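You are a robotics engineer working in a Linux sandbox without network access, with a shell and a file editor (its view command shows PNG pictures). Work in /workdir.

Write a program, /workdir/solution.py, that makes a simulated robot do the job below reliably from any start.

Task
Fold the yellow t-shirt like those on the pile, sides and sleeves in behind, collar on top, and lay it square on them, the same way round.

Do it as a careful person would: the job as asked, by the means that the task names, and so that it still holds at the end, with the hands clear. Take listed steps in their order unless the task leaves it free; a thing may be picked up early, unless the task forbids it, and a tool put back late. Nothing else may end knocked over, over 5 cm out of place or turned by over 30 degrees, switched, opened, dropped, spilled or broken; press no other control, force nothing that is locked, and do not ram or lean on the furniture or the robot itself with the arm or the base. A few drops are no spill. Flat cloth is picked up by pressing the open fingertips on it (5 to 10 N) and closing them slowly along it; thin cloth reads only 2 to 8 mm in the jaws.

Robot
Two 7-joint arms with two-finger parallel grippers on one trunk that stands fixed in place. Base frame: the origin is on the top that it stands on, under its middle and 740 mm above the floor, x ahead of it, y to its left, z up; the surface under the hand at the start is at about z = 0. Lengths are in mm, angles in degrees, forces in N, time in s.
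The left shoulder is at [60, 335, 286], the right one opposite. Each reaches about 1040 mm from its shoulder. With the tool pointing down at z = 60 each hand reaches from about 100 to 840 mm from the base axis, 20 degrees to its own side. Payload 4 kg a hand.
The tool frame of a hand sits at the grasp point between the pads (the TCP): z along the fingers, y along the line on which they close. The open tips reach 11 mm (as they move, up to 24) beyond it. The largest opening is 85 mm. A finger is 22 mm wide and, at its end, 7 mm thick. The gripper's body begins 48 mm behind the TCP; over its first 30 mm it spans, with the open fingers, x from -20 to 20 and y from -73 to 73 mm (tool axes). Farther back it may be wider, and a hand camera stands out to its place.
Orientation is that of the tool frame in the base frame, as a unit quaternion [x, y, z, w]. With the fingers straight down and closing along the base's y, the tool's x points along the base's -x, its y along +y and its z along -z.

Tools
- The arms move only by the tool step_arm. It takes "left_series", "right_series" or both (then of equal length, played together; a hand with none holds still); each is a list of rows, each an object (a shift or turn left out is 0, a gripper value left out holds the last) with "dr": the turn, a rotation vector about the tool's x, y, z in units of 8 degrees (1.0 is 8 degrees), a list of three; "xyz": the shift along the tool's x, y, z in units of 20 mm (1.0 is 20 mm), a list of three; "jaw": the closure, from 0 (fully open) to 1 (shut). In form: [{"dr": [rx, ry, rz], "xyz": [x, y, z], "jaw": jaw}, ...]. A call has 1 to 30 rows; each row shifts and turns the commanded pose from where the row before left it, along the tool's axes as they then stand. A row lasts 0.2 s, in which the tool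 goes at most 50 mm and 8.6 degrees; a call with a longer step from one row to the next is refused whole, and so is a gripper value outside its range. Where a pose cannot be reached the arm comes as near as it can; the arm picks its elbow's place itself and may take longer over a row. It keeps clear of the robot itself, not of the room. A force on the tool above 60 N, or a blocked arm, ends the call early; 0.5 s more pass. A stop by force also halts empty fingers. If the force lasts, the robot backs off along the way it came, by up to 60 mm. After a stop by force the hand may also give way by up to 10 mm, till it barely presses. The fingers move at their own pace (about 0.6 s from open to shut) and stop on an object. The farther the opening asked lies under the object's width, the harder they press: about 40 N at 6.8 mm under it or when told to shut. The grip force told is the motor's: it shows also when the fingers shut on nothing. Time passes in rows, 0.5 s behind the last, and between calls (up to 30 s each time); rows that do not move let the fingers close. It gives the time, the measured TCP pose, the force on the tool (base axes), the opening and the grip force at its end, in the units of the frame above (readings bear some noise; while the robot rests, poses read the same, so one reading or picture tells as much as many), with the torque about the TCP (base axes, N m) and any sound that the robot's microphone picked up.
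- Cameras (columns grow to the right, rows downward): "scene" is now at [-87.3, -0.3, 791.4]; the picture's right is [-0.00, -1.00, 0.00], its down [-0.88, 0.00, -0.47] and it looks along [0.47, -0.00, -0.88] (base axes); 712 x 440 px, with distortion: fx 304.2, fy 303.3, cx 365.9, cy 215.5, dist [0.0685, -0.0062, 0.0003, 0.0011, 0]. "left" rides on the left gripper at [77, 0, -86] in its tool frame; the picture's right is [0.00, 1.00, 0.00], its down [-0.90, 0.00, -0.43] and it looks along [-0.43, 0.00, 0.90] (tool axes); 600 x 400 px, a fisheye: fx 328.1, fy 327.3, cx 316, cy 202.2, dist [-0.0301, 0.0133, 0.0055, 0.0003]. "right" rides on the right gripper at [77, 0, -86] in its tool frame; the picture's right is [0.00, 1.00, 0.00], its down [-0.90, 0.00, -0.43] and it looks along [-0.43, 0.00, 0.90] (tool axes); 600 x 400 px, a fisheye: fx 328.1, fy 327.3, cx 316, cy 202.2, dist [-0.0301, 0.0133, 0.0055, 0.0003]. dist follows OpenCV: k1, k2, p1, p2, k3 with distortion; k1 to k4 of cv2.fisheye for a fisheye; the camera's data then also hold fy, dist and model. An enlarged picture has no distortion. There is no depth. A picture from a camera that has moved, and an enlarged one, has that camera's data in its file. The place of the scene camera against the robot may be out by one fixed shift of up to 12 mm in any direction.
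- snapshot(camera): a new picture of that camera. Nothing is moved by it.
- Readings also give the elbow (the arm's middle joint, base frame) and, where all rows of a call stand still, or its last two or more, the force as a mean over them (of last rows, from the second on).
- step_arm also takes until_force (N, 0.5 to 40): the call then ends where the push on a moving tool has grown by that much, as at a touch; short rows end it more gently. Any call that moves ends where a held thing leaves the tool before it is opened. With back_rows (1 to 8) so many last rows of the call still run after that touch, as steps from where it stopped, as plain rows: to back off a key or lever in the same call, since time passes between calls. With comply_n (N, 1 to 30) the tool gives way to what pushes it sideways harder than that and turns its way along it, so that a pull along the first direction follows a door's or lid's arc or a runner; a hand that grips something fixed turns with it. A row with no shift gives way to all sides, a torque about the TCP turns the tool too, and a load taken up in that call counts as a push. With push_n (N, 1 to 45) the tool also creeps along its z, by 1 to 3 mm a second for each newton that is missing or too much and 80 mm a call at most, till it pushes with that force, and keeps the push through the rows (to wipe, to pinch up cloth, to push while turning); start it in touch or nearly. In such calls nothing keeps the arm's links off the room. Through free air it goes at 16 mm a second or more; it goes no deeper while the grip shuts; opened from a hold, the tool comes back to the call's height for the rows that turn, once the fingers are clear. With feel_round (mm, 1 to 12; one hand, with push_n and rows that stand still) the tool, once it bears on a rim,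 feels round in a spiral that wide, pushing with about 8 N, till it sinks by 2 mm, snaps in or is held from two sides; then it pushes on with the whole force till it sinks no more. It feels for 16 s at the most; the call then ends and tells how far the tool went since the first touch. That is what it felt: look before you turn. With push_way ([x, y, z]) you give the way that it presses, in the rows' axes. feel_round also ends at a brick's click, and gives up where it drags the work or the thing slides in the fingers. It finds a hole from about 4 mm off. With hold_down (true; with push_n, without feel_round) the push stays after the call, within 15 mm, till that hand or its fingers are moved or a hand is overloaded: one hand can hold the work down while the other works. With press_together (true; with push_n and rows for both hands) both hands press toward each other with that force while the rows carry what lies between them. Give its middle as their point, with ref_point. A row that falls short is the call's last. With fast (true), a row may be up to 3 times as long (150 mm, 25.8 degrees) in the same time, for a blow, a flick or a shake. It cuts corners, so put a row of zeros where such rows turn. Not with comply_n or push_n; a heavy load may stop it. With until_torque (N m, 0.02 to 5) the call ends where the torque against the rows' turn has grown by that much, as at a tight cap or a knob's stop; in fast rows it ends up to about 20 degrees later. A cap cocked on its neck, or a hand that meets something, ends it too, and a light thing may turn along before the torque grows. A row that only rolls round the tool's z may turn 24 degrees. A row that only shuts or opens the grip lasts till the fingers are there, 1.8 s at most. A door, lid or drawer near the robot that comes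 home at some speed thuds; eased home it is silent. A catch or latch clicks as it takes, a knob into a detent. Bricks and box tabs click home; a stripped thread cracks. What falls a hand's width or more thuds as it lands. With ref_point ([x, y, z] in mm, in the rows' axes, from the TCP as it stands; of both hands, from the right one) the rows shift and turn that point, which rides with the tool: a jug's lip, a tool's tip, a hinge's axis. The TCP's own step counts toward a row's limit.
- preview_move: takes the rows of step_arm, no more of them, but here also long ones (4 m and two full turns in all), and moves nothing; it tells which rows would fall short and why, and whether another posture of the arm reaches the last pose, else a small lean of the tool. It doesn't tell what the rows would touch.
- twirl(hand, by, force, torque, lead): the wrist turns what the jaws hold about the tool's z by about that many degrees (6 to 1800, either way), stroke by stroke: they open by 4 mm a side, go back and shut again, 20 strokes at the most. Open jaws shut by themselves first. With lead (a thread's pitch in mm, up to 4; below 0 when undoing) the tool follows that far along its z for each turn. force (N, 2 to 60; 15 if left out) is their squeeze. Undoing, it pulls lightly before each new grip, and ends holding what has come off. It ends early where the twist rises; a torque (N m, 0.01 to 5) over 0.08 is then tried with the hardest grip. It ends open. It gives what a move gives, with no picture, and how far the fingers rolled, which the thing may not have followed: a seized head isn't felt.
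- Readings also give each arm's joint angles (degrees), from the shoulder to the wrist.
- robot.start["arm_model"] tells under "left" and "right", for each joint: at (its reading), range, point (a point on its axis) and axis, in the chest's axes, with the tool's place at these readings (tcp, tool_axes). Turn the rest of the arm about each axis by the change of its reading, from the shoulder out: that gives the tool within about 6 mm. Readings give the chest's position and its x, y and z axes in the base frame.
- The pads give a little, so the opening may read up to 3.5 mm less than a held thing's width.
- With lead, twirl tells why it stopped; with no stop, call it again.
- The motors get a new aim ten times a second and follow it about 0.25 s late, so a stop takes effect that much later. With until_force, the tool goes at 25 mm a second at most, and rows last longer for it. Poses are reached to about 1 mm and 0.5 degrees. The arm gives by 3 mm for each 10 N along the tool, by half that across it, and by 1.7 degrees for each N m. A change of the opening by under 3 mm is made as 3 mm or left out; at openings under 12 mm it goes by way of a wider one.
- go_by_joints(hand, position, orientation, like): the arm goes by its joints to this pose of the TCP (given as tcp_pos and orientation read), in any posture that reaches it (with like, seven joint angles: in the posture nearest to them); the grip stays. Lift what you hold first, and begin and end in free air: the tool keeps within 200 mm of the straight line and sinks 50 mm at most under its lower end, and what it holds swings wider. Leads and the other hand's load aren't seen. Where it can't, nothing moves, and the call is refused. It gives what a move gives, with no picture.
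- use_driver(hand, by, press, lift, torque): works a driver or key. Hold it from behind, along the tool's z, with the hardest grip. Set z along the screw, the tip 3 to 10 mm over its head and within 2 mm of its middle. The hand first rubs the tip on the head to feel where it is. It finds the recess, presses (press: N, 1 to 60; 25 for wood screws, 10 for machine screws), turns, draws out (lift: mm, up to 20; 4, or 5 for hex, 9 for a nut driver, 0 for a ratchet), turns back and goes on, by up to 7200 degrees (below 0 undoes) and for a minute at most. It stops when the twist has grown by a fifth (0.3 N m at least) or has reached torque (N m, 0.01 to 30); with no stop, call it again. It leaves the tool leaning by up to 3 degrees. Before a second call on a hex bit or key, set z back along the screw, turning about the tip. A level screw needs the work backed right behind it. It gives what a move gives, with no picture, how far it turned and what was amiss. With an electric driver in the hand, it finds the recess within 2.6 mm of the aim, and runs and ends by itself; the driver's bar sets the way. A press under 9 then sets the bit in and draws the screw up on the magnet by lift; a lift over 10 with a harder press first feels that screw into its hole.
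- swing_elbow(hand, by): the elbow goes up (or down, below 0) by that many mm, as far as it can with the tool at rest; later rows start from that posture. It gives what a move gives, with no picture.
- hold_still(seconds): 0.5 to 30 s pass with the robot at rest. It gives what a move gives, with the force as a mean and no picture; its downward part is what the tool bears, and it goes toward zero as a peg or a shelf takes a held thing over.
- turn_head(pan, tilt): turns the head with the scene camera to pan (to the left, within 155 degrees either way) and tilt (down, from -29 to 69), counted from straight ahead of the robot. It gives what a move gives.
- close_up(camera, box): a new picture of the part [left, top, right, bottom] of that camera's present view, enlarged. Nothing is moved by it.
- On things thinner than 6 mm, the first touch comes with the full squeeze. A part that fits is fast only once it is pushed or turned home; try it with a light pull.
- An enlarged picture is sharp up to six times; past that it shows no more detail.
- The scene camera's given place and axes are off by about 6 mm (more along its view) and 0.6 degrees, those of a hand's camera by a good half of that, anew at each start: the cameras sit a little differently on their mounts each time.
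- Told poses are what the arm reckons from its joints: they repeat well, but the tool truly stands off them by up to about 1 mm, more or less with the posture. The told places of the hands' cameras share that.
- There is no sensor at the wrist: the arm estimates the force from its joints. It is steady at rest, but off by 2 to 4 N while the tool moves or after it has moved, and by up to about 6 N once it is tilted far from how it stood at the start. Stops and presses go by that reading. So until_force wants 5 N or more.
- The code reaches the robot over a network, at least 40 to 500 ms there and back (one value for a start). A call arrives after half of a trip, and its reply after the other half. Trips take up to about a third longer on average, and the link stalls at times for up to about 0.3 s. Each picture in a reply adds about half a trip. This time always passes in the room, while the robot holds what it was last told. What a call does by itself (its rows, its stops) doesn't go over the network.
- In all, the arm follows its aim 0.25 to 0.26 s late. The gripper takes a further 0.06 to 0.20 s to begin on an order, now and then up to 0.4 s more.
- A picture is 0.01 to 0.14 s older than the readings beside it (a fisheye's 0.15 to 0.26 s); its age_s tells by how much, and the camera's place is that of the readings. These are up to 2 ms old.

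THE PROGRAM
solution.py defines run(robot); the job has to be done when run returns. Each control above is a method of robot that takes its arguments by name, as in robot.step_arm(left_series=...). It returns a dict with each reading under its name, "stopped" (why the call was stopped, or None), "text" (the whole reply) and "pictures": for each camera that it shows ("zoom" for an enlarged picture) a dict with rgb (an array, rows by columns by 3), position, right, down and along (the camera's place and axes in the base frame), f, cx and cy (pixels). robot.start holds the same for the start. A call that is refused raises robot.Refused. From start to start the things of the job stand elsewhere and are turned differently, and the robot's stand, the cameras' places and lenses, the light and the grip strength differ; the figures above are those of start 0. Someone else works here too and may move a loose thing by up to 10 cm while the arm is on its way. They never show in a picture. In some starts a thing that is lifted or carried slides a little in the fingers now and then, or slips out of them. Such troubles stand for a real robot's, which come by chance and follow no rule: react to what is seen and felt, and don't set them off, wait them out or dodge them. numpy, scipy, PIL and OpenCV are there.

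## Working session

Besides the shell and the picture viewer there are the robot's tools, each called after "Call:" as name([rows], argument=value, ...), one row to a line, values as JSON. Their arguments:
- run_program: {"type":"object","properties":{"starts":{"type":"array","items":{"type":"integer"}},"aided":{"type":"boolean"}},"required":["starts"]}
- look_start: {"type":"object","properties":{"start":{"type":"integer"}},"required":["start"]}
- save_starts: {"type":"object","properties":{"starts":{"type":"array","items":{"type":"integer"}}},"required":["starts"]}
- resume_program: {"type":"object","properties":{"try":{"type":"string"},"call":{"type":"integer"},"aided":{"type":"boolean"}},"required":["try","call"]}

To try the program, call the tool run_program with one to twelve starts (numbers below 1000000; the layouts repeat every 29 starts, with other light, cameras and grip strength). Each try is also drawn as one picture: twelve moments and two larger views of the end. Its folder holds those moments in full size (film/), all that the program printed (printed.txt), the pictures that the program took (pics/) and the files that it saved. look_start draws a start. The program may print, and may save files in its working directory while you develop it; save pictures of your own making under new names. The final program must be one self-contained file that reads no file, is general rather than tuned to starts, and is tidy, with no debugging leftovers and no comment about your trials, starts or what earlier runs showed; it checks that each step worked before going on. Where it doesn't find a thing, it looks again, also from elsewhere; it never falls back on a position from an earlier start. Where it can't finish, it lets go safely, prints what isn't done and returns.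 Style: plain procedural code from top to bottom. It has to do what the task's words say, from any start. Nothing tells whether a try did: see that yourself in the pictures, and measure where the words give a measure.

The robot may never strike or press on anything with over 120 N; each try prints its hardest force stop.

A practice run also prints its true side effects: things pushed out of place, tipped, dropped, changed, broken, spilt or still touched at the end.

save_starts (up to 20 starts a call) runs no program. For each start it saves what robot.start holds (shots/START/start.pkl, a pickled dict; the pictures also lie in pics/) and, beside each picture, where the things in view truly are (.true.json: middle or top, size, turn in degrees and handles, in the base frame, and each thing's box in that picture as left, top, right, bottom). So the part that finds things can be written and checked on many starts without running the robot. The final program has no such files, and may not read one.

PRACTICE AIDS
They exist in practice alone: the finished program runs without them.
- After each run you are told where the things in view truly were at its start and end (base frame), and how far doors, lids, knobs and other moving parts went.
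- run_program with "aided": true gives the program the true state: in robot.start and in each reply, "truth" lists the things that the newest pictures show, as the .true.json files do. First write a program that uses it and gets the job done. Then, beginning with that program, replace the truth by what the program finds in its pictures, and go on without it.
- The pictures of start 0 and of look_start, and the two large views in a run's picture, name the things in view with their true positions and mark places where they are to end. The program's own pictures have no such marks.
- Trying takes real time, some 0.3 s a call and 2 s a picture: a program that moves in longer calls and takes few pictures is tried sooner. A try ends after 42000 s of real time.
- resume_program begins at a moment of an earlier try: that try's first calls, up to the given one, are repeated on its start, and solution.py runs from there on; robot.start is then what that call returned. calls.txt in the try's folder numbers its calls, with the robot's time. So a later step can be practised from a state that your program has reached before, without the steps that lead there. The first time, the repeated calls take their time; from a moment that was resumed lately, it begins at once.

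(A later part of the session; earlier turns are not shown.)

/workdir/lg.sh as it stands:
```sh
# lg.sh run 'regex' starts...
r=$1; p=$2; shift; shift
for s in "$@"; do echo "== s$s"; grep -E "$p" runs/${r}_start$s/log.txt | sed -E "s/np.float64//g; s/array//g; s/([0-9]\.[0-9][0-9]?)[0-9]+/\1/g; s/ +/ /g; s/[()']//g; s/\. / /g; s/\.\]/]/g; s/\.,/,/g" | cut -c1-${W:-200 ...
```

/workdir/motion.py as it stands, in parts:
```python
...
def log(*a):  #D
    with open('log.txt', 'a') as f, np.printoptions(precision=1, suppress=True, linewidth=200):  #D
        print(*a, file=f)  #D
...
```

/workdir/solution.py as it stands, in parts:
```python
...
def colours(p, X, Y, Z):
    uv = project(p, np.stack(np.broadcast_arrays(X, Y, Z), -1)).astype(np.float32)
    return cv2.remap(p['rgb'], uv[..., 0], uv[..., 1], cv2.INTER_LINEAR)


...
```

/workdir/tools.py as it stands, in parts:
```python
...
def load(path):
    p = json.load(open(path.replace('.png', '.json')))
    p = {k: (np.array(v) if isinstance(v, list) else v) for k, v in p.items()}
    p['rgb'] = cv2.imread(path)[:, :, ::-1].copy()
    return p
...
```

View /workdir/v/a.jpg

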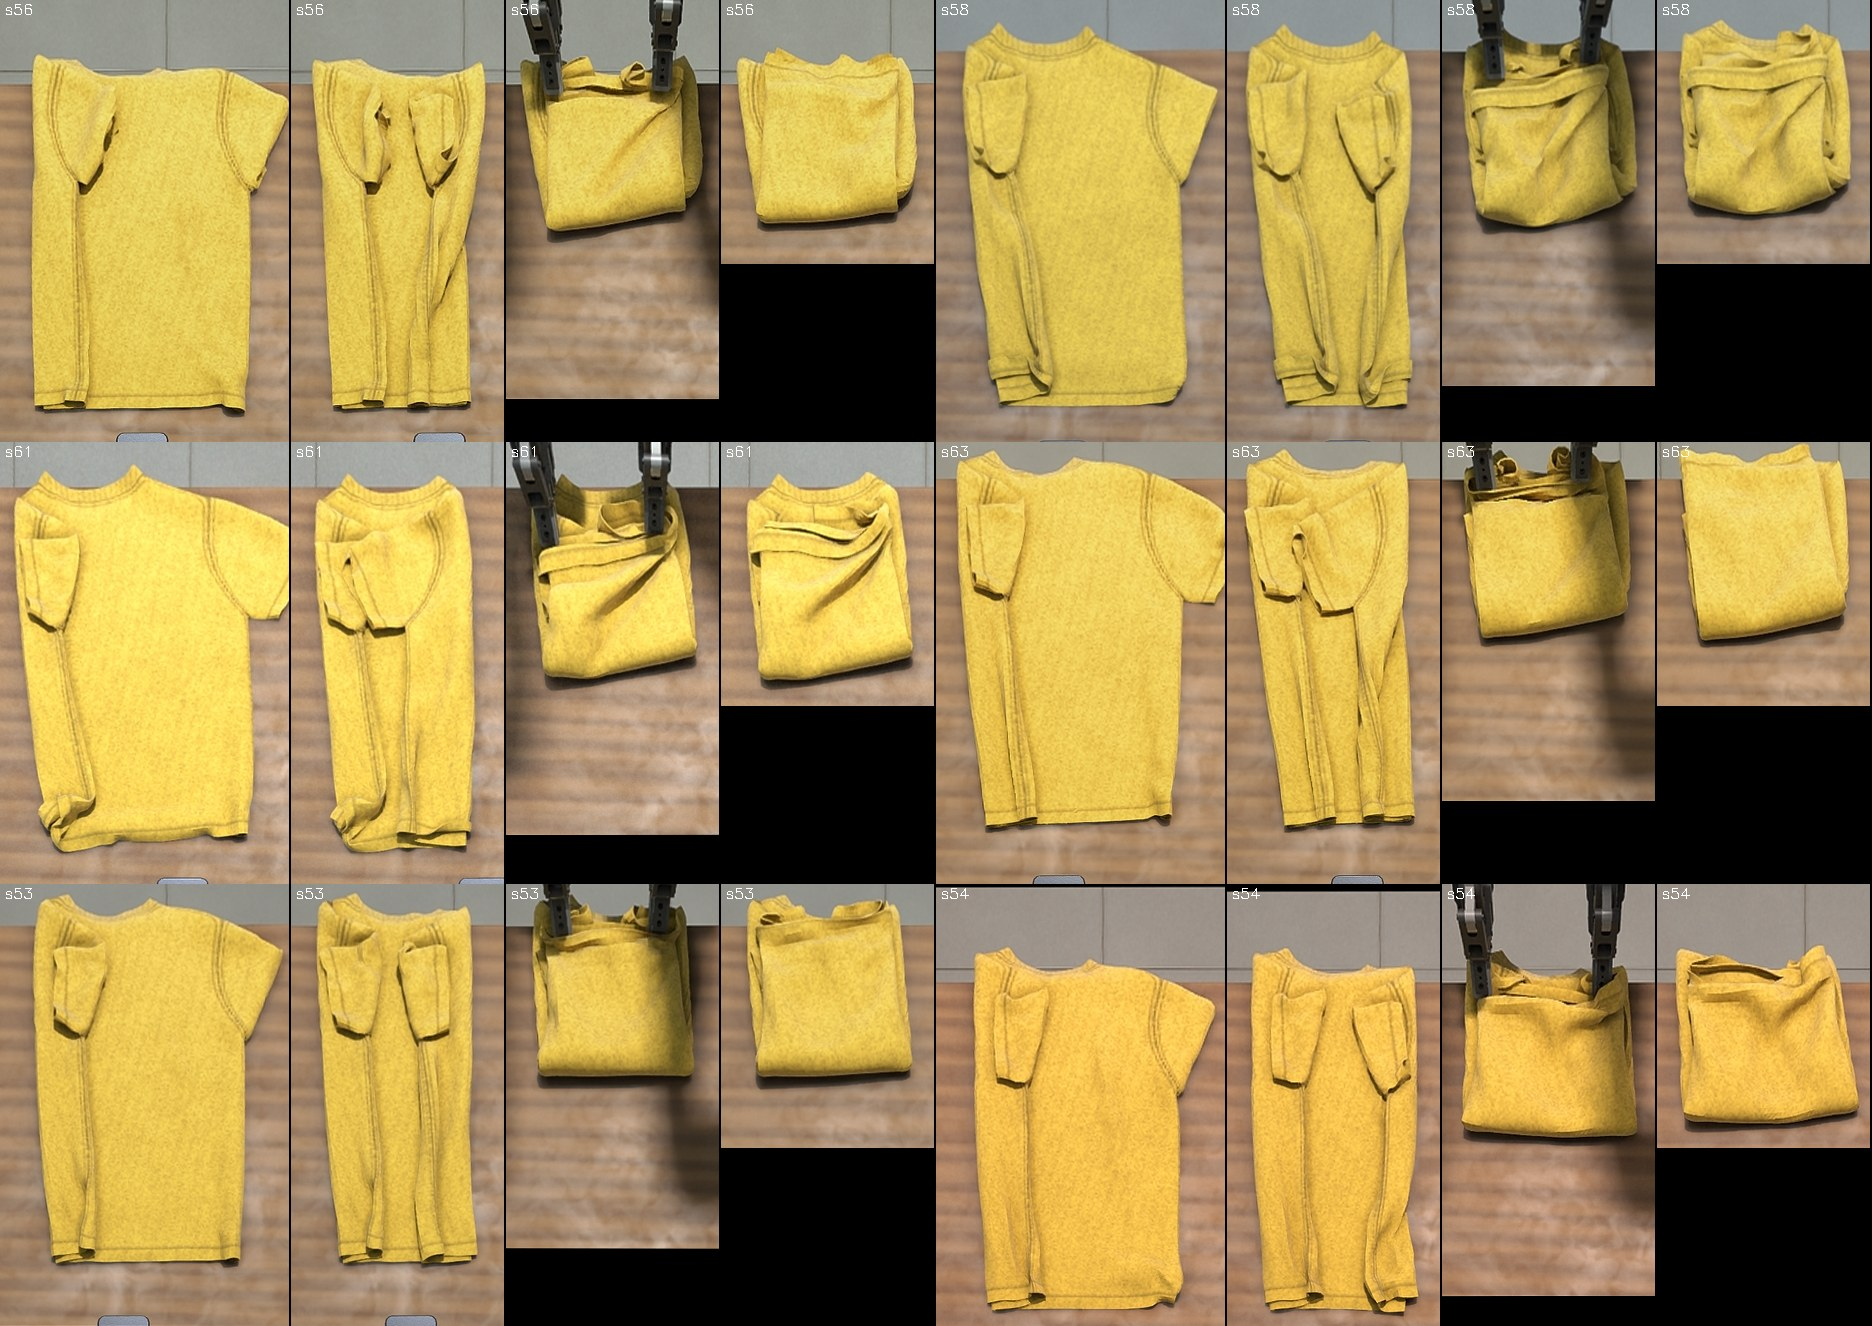

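```bash
cd /workdir; W=200 sh lg.sh 014 '.' 56 | sed -n '/seams/,/^bend/p' | grep -v "pile {" | cut -c1-170; cat > folds.py <<'E'
import re,glob,sys
for d in sorted(sum([glob.glob(f'runs/{r}_start*') for r in sys.argv[1:]],[])):
    L=open(d+'/log.txt').read().replace('np.float64','').replace('array','').split('\n')
    out=[]
    for l in L:
        if l.startswith('measure'):
            w=float(re.search(r"'width': \(?([\d.]+)",l)[1]); want=int(re.search(r'wanted (\d+)',l)[1])
            b=re.findall(r'\[(-?[\d.]+), (-?[\d.]+)\]',l.split('bulge')[1])
            out.append(f"{w:.0f}/{want}"+(str([round(float(y)-float(x)) for x,y in b]).replace(' ','') if want<190 and len(b)==6 else ''))
        if 'register' in l and out: out.append(re.sub(r'\s+',' ',l.split('[')[1].split(']')[0]).strip().replace('.','').join('()'))
        if l.startswith('chosen') and out and out[-1]!='|': out.append('|')
    print(d[5:],' '.join(out)[:260])
E
python folds.py 012 014
```

```text
 seams 3 [-6 -3] [4.5 4.6]
measure {origin: [130.8, 31 ], axis: [ 1, -0], width: 291.61, length: 398.18} wanted 293 bulge 0 [[-140.0, 137.0], [-145.0, 144.0], [-146.0, 147.0], [-150.0, 150.0], [-17
edge {left: [197.4, 349.1], right: [131.7, 42.4]} {left: [482.8, 223 , 25 , -0.9, 0 , -0 ], right: [175.2, 162.1, 25 , -0.9, 0 , -0 ]} 0
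 register left [-5 4] 0.9 0.0
 register right [-4 3] 0.9 0.0
[pressed] t=133.5 real=1911 stop=
 left [478, 227, 24, -1, 0, 0] F [-0.7, 1.7, 10.2] gap 30.9 elb [321, 258, 608] J [17, 40, 4, 110, -6, 30, -6]
 right [171, 165, 24, -1, 0, 0] F [1.8, -0.9, 1.4] gap 30.4 elb [160, -40, 574] J [72, 47, -9, 94, 10, 40, -86]
[pinched] t=135.6 real=2011 stop=
 left [478, 214, 37, -1, 0, 0] F [0.7, 0.3, -0.9] gap 3.1 elb [313, 249, 612] J [19, 39, 5, 109, -6, 32, -9]
 right [171, 152, 35, -1, 0, 0] F [-1.0, -0.3, 0.6] gap 2.3 elb [163, -53, 586] J [71, 45, -10, 96, 11, 40, -87]
[over] t=138.3 real=2116 stop=
 left [475, 30, 34, -1, 1, 35] F [-0.2, 1.5, 1.9] gap 3.1 elb [278, 22, 472] J [56, 64, 14, 64, 12, 79, -50]
 right [170, 80, 38, -1, 0, 0] F [1.7, -0.6, 0.0] gap 2.3 elb [161, -88, 615] J [68, 39, -10, 110, 12, 32, -86]
[clear] t=149.0 real=2210 stop=
 left [470, 270, 260, 0, 0, 0] F [1.2, -1.3, 2.0] gap 30.0 elb [181, 303, 688] J [15, 17, 9, 95, -2, 68, -5]
 right [470, -400, 260, 0, 0, 0] F [1.1, -1.2, -0.7] gap 29.6 elb [184, -351, 688] J [-7, 17, 4, 95, -1, 68, 11]
measure {origin: [125.1, 1.7], axis: [ 1, -0], width: 251.67, length: 406.79} wanted 231 bulge 2 [[-120.0, 123.0], [-124.0, 125.0], [-126.0, 127.0], [-126.0, 127.0], [-14
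edge {left: [-113.5, 47.3], right: [-161.6, 349.5]} {left: [ 172 , -112 , 25 , -0.2, -0 , 0 ], right: [ 474 , -161 , 25 , -0.2, -0 , 0 ]} 0
 register left [-10 3] 0.9 0.0
 register right [-8 2] 0.9 0.0
[pressed] t=156.3 real=2271 stop=
 left [162, -109, 24, 0, 0, 0] F [0.3, 0.5, 4.5] gap 30.4 elb [139, 60, 599] J [75, 42, -3, 105, 3, 33, -80]
 right [466, -159, 24, 0, 0, 0] F [-2.2, -0.7, 10.7] gap 30.0 elb [315, -226, 604] J [23, 41, 1, 108, -1, 31, -22]
[pinched] t=159.1 real=2398 stop=
 left [162, -96, 36, 0, 0, 0] F [1.2, 1.2, -0.3] gap 3.6 elb [137, 73, 610] J [74, 40, -3, 107, 3, 33, -79]
 right [466, -146, 37, 0, 0, 0] F [-0.3, -0.9, -0.9] gap 2.3 elb [306, -218, 608] J [26, 40, 2, 106, -1, 33, -23]
[over] t=161.8 real=2500 stop=
 left [162, 28, 38, 0, 0, 0] F [0.7, 0.6, 1.2] gap 3.6 elb [143, 128, 645] J [69, 31, -2, 130, 4, 19, -75]
 right [467, 36, 34, 0, 0, -35] F [-1.1, -0.7, 1.3] gap 2.3 elb [277, 4, 422] J [58, 71, 14, 46, 9, 92, -52]
[clear] t=172.5 real=2621 stop=
 left [470, 270, 260, 0, 0, 0] F [0.7, -0.4, 0.1] gap 30.4 elb [181, 304, 688] J [15, 17, 9, 95, -3, 68, -5]
 right [470, -400, 260, 0, 0, 0] F [0.4, 1.2, -0.3] gap 30.4 elb [185, -345, 687] J [-4, 17, 7, 95, -2, 68, 12]
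measure {origin: [123.9, 50.9], axis: [ 1, -0], width: 163.48, length: 401.82} wanted 171 bulge 16 [[-84.0, 76.0], [-83.0, 78.0], [-80.0, 82.0], [-76.0, 86.0], [-90.0, 90
edge {right: -62.77, 17.42, left: 56.20, 12.91} {left: [137.1, 107 , 25 , 89.7, 0 , 5 ], right: [141 , -12 , 25 , -90.3, 0.1, 10 ]} 80
 register left [-2 -2] 0.9 0.0
 register right [ 4 -5] 0.9 0.0
 STRAIN left 23.0
[pressed] t=179.7 real=2668 stop=
 left [134, 109, 25, 90, 4, 5] F [1.2, 0.1, 4.1] gap 40.7 elb [41, 101, 639] J [96, 33, 25, 144, -38, 12, -127]
 right [144, -14, 26, -90, 4, 10] F [1.6, 0.8, 2.4] gap 40.7 elb [133, -116, 641] J [73, 33, -5, 140, -55, -6, -111]
 STRAIN left 17.0
[pinched] t=181.7 real=2754 stop=
 left [152, 109, 37, 90, 4, 5] F [-0.7, 0.4, -1.8] gap 4.8 elb [43, 111, 645] J [96, 31, 30, 142, -34, 16, -126]
 right [162, -15, 38, -90, 4, 10] F [2.7, 1.6, -1.0] gap 7.1 elb [122, -128, 650] J [74, 30, 2, 139, -54, 0, -109]
[over] t=185.3 real=2914 stop=
 left [498, 111, 42, 90, -35, -3] F [1.1, 0.3, 2.4] gap 4.4 elb [400, 139, 444] J [30, 67, 30, 57, -35, 97, -91]
 right [499, -13, 42, -90, -35, 3] F [1.3, 0.4, -0.7] gap 6.7 elb [403, -123, 415] J [32, 72, 20, 42, -33, 101, -106]
bend 221.81 {left: 22.10, right: -5.0}
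012_start35 302/303 (-6 -8) (5 -3) 242/242 (1 -2) (-10 3) 186/183[188,184,189,186,182,181] (11 -2) (9 3) 187/183 (1 6) (1 5)
012_start37 301/302 (-6 2) (0 4) 237/239 (4 2) (-7 4) 173/178[173,172,174,175,171,175] (3 4) (2 -5) 177/178 (4 -2) (-2 -4)
012_start39 307/307 (-7 2) (6 -4) 242/244 (1 3) (-7 1) 180/183[178,176,179,180,186,189] (5 -1) (2 0) 191/183 (-1 3) (-2 1)
012_start40 302/303 (-8 3) (6 2) 240/240 (-1 7) (-9 1) 178/180[175,171,170,180,182,187] (7 6) (6 2) 188/180 (4 5) (1 7) | (-3 0) (-16 5) | (3 4) (0 5) | (8 2) (0 3) | (3 2) (-2 1) | (-1 2) (-2 3) | (2 3) (-2 1) | (0 2) (4 3) | (-1 -1) (-2 2) | (3 3) (-3 3) | (6 1) (-2 2) 
012_start42 295/296 (-1 7) (-1 4) 234/237 (1 9) (1 3) 181/179[152,159,170,182,185,188] | (-2 3) (1 7) | (8 6) (-2 5) | (3 2) (1 8) | (0 -1) (-1 3) | (8 3) (19 -5) | (-3 -2) (2 -2) | (-3 -2) (5 -3) 300/301 (-1 3) (8 3) 240/239 (1 6) (1 5) 175/179[160,168,173,176,175,180] (
012_start43 293/294 (-8 7) (1 3) 291/294 (-4 6) (3 4) 241/236 (-4 11) (-7 2) 183/181[171,174,181,188,185,184] (-2 6) (4 3) 193/181 (6 4) (1 -4)
012_start45 299/300 (-4 3) (-1 1) 243/240 (-3 1) (-14 -6) 183/182[172,175,174,185,186,189] (-2 5) (4 -3) 188/182 (-4 -3) (0 -4)
012_start46 282/284 (-15 0) (-9 4) 238/231 (-9 1) (-11 4) 178/181[173,172,176,179,180,180] (-2 -1) (4 -6) 179/181 (3 3) (5 -8)
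012_start48 291/292 (-10 0) (3 2) 237/236 (-3 3) (-7 4) 184/183[175,179,178,187,186,186] (8 1) (8 -1) 193/183 (4 -3) (6 2)
012_start49 297/298 (-9 4) (3 -1) 240/240 (-12 5) (-9 3) 190/185[176,175,182,192,192,197] (0 1) (1 -1) 196/185 (1 5) (1 -3)
012_start50 300/300 (-6 -4) (-2 0) 240/237 (-5 -1) (-3 4) 175/176[163,172,177,176,174,176] (5 1) (5 1) 178/176 (-5 3) (2 4)
012_start52 304/305 (-3 1) (3 3) 240/243 (2 6) (-2 1) 180/182[172,174,175,181,182,184] (1 8) (2 3) 184/182 (2 3) (-4 -2)
014_start53 297/297 (-9 -2) (-6 -2) 233/232 (4 3) (-5 3) 168/170[159,158,163,169,173,178] (7 0) (7 1) 177/177 (1 -1) (2 -3)
014_start54 297/297 (0 -3) (-7 -1) 228/233 (-2 -2) (-6 -4) 185/171[176,175,171,186,188,188] (7 8) (3 7) 190/178 (-4 -3) (0 1)
014_start55 299/300 (-7 -6) (3 -1) 239/234 (-3 -2) (-5 -2) 175/170[158,161,167,176,179,183] (6 2) (5 -1) 185/177 (-6 -1) (-2 -3) | (-7 11) (-9 7) | (2 -1) (1 -1) | (1 -1) (-2 -2) | (-2 3) (-1 -2) | (-1 2) (-1 0) | (-2 -2) (1 -1) | (-1 3) (-2 -2) | (0 4) (1 0) | (-2 -1) (0
014_start56 292/293 (-5 4) (-4 3) 252/231 (-10 3) (-8 2) 163/171[160,161,162,162,180,193] (-2 -2) (4 -5) 192/178 (5 -1) (3 -3)
014_start57 306/307 (-6 -4) (1 -2) 237/237 (-1 -6) (2 0) 175/168[158,162,168,176,179,183] (4 -1) (2 -8) 183/175 (-1 5) (2 -7)
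014_start58 297/298 (1 5) (-1 1) 228/233 (0 1) (-6 -3) 163/170[141,155,157,162,177,186] (-1 0) (3 -5) 187/177 (8 1) (6 -8)
014_start59 
014_start60 313/313 (-5 2) (-4 -2) 250/240 (-8 3) (-5 0) 169/168[152,158,164,169,170,173] (0 2) (1 1) 175/175 (5 6) (4 -2)
014_start61 307/307 (-3 8) (4 4) 252/237 (-3 9) (-4 7) 169/168[148,155,162,170,174,178] (-1 2) (7 -6) 177/175 (8 -1) (6 -5)
014_start62 303/304 (-3 0) (-5 -7) 227/235 | (-2 -6) (1 -8) | (-3 3) (-3 -11) | (2 3) (-2 -11) |
014_start63 305/305 (-1 -2) (8 -1) 238/237 (4 6) (-6 3) 167/171[151,154,162,168,177,186] (1 6) (3 3) 183/178 (-2 1) (-4 -1)
014_start65 
```

```bash
cd /workdir; cat > t14.py <<'E'
import pickle
from tools import *
import solution as m
rows=[]
for d in sorted(glob.glob('shots/*'),key=lambda d:int(d[6:])):
    s=pickle.load(open(d+'/start.pkl','rb')); T=json.load(open(d+'/pics/000_scene.true.json'))['things']
    sh=[t for t in T if 'yellow' in t['name']]; pl=[t for t in T if 'red' in t['name']]
    if not sh: print('no shirt',d); continue
    c=np.array(sh[0]['centre'])
    for k,cam in enumerate(('scene','left','right')):
        p=s['pictures'][cam]
        def col(X,Y,z):
            v=m.colours(p,X,Y,z).reshape(-1,3).astype(float); return v[v.max(1)>25]
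        g=np.arange(-40,41,4.)
        y=col(c[0]+g[:,None],c[1]+g,50); y=y[(y[:,2]<.6*y[:,1])&(y[:,1]>.65*y[:,0])]
        w=col(np.arange(120,480,4.)[:,None],np.arange(-170,330,4.),0)
        ww=w[(w[:,0]>1.08*w[:,1])&(w[:,2]>.42*w[:,1])]
        r=col(pl[0]['centre'][0]+g[:,None],pl[0]['centre'][1]+g,42) if pl else np.zeros((0,3))
        r=r[r[:,0]>1.4*r[:,1]]
        f=lambda v:np.median(v,0) if len(v)>60 else np.full(3,np.nan)
        rows.append([int(d[6:]),k,*f(ww),*f(y),*f(r),len(ww)/max(1,len(w)),len(w)])
R=np.array(rows); np.save('cols.npy',R)
ch=lambda v:np.log(v[:,[0,2]]+8)-np.log(v[:,[1]]+8)
np.set_printoptions(precision=2,suppress=True,linewidth=200)
for k in range(3):
    r=R[R[:,1]==k]; w,y,p=ch(r[:,2:5]),ch(r[:,5:8]),ch(r[:,8:11])
    print('cam',k,'n',np.isfinite(w[:,0]).sum(),np.isfinite(y[:,0]).sum(),'wood share',np.percentile(r[:,11],[0,5,50]),'count',np.percentile(r[:,12],[0,5,50]))
    for name,v in (('wood rgb',r[:,2:5]),('shirt rgb',r[:,5:8]),('wood',w),('shirt',y),('pile',p),('shirt-wood',y-w),('pile-wood',p-w)):
        print('  ',name,np.nanpercentile(v,[0,3,50,97,100],axis=0).T.tolist().__repr__() if 0 else np.nanpercentile(v,[0,3,50,97,100],axis=0).T.round(2).tolist())
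for n in (59,65): print(n,ch(R[R[:,0]==n][:,2:5]).tolist(),R[R[:,0]==n][:,2:11])
im=np.full((700,1100,3),255,np.uint8)
for o,col in ((2,(30,80,140)),(5,(0,190,220)),(8,(0,0,255))):
    for q,k in zip(ch(R[:,o:o+3]),R[:,1]):
        if np.isfinite(q).all(): cv2.circle(im,(int(200+q[0]*600),int(100-q[1]*330)),3,col,-1 if k==0 else 1)
cv2.drawMarker(im,(200,100),(0,0,0)); cv2.imwrite('v/a.jpg',im)
E
python t14.py
```

```text
cam 0 n 132 132 wood share [0.36 0.84 0.89] count [11229. 11246. 11250.]
   wood rgb [[117.0, 135.93, 164.0, 202.07, 209.0], [100.0, 108.79, 129.0, 154.07, 174.0], [71.0, 79.0, 96.0, 116.21, 134.0]]
   shirt rgb [[99.0, 144.72, 229.0, 254.0, 255.0], [82.0, 118.72, 190.0, 231.07, 254.0], [30.0, 44.86, 80.0, 103.28, 128.0]]
   wood [[0.1, 0.14, 0.23, 0.29, 0.33], [-0.36, -0.34, -0.28, -0.21, -0.16]]
   shirt [[0.0, 0.07, 0.17, 0.24, 0.27], [-0.95, -0.92, -0.82, -0.71, -0.65]]
   pile [[0.5, 0.55, 0.65, 0.71, 0.77], [-0.24, -0.2, -0.12, -0.04, -0.03]]
   shirt-wood [[-0.19, -0.15, -0.05, -0.03, -0.02], [-0.63, -0.61, -0.55, -0.45, -0.31]]
   pile-wood [[0.36, 0.4, 0.42, 0.44, 0.44], [0.11, 0.12, 0.15, 0.2, 0.22]]
cam 1 n 132 60 wood share [0.78 0.85 0.95] count [2777.  4479.2 6426. ]
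   wood rgb [[119.0, 139.65, 172.0, 198.38, 211.0], [96.0, 108.72, 135.0, 154.07, 166.0], [70.0, 78.72, 101.0, 118.14, 122.0]]
   shirt rgb [[152.0, 159.93, 231.25, 254.0, 254.0], [121.5, 131.88, 198.75, 231.07, 245.0], [44.5, 55.54, 88.5, 122.23, 125.0]]
   wood [[0.14, 0.16, 0.23, 0.29, 0.32], [-0.38, -0.35, -0.28, -0.2, -0.16]]
   shirt [[0.03, 0.06, 0.16, 0.25, 0.28], [-0.9, -0.86, -0.76, -0.63, -0.58]]
   pile [[0.47, 0.5, 0.58, 0.66, 0.67], [-0.18, -0.16, -0.09, -0.03, -0.01]]
   shirt-wood [[-0.23, -0.17, -0.06, -0.02, -0.01], [-0.57, -0.56, -0.47, -0.35, -0.22]]
   pile-wood [[0.28, 0.31, 0.36, 0.39, 0.4], [0.14, 0.14, 0.16, 0.25, 0.25]]
cam 2 n 132 69 wood share [0.47 0.79 0.94] count [2786.   3399.05 6819.  ]
   wood rgb [[128.0, 141.93, 171.5, 212.07, 254.0], [96.0, 107.79, 132.5, 163.0, 209.0], [68.0, 75.79, 94.5, 115.14, 159.0]]
   shirt rgb [[142.0, 152.88, 231.0, 254.96, 255.0], [110.0, 127.12, 196.5, 252.64, 254.0], [41.0, 50.12, 82.5, 121.0, 135.5]]
   wood [[0.14, 0.18, 0.24, 0.32, 0.34], [-0.4, -0.38, -0.31, -0.25, -0.23]]
   shirt [[0.0, 0.01, 0.16, 0.25, 0.31], [-0.9, -0.89, -0.8, -0.65, -0.58]]
   pile [[0.47, 0.57, 0.64, 0.71, 0.74], [-0.21, -0.19, -0.13, -0.05, -0.03]]
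   shirt-wood [[-0.28, -0.22, -0.08, -0.03, -0.02], [-0.6, -0.57, -0.49, -0.34, -0.19]]
   pile-wood [[0.28, 0.31, 0.4, 0.42, 0.44], [0.14, 0.16, 0.18, 0.23, 0.28]]
59 [[0.3071001583088826, -0.30305010268009447], [0.32378707709389776, -0.33909003916329183], [0.3437715391028249, -0.3677247801253172]] [[200.  145.  105.  186.  140.   50.  239.  116.   94. ]
 [203.5 145.  101.  163.  121.5  44.5 249.  132.  109. ]
 [212.  148.  100.  152.5 110.   41.  248.  119.   95. ]]
65 [[0.136011757682855, -0.20509548144250722], [0.19268434382950161, -0.2468600779315251], [0.21019457697340638, -0.2588616339162897]] [[165. 143. 115. 227. 208. 101. 212. 117. 113.]
 [186. 152. 117. 254. 229. 123.  nan  nan  nan]
 [203. 163. 124. 254. 239. 121. 251. 135. 128.]]
```

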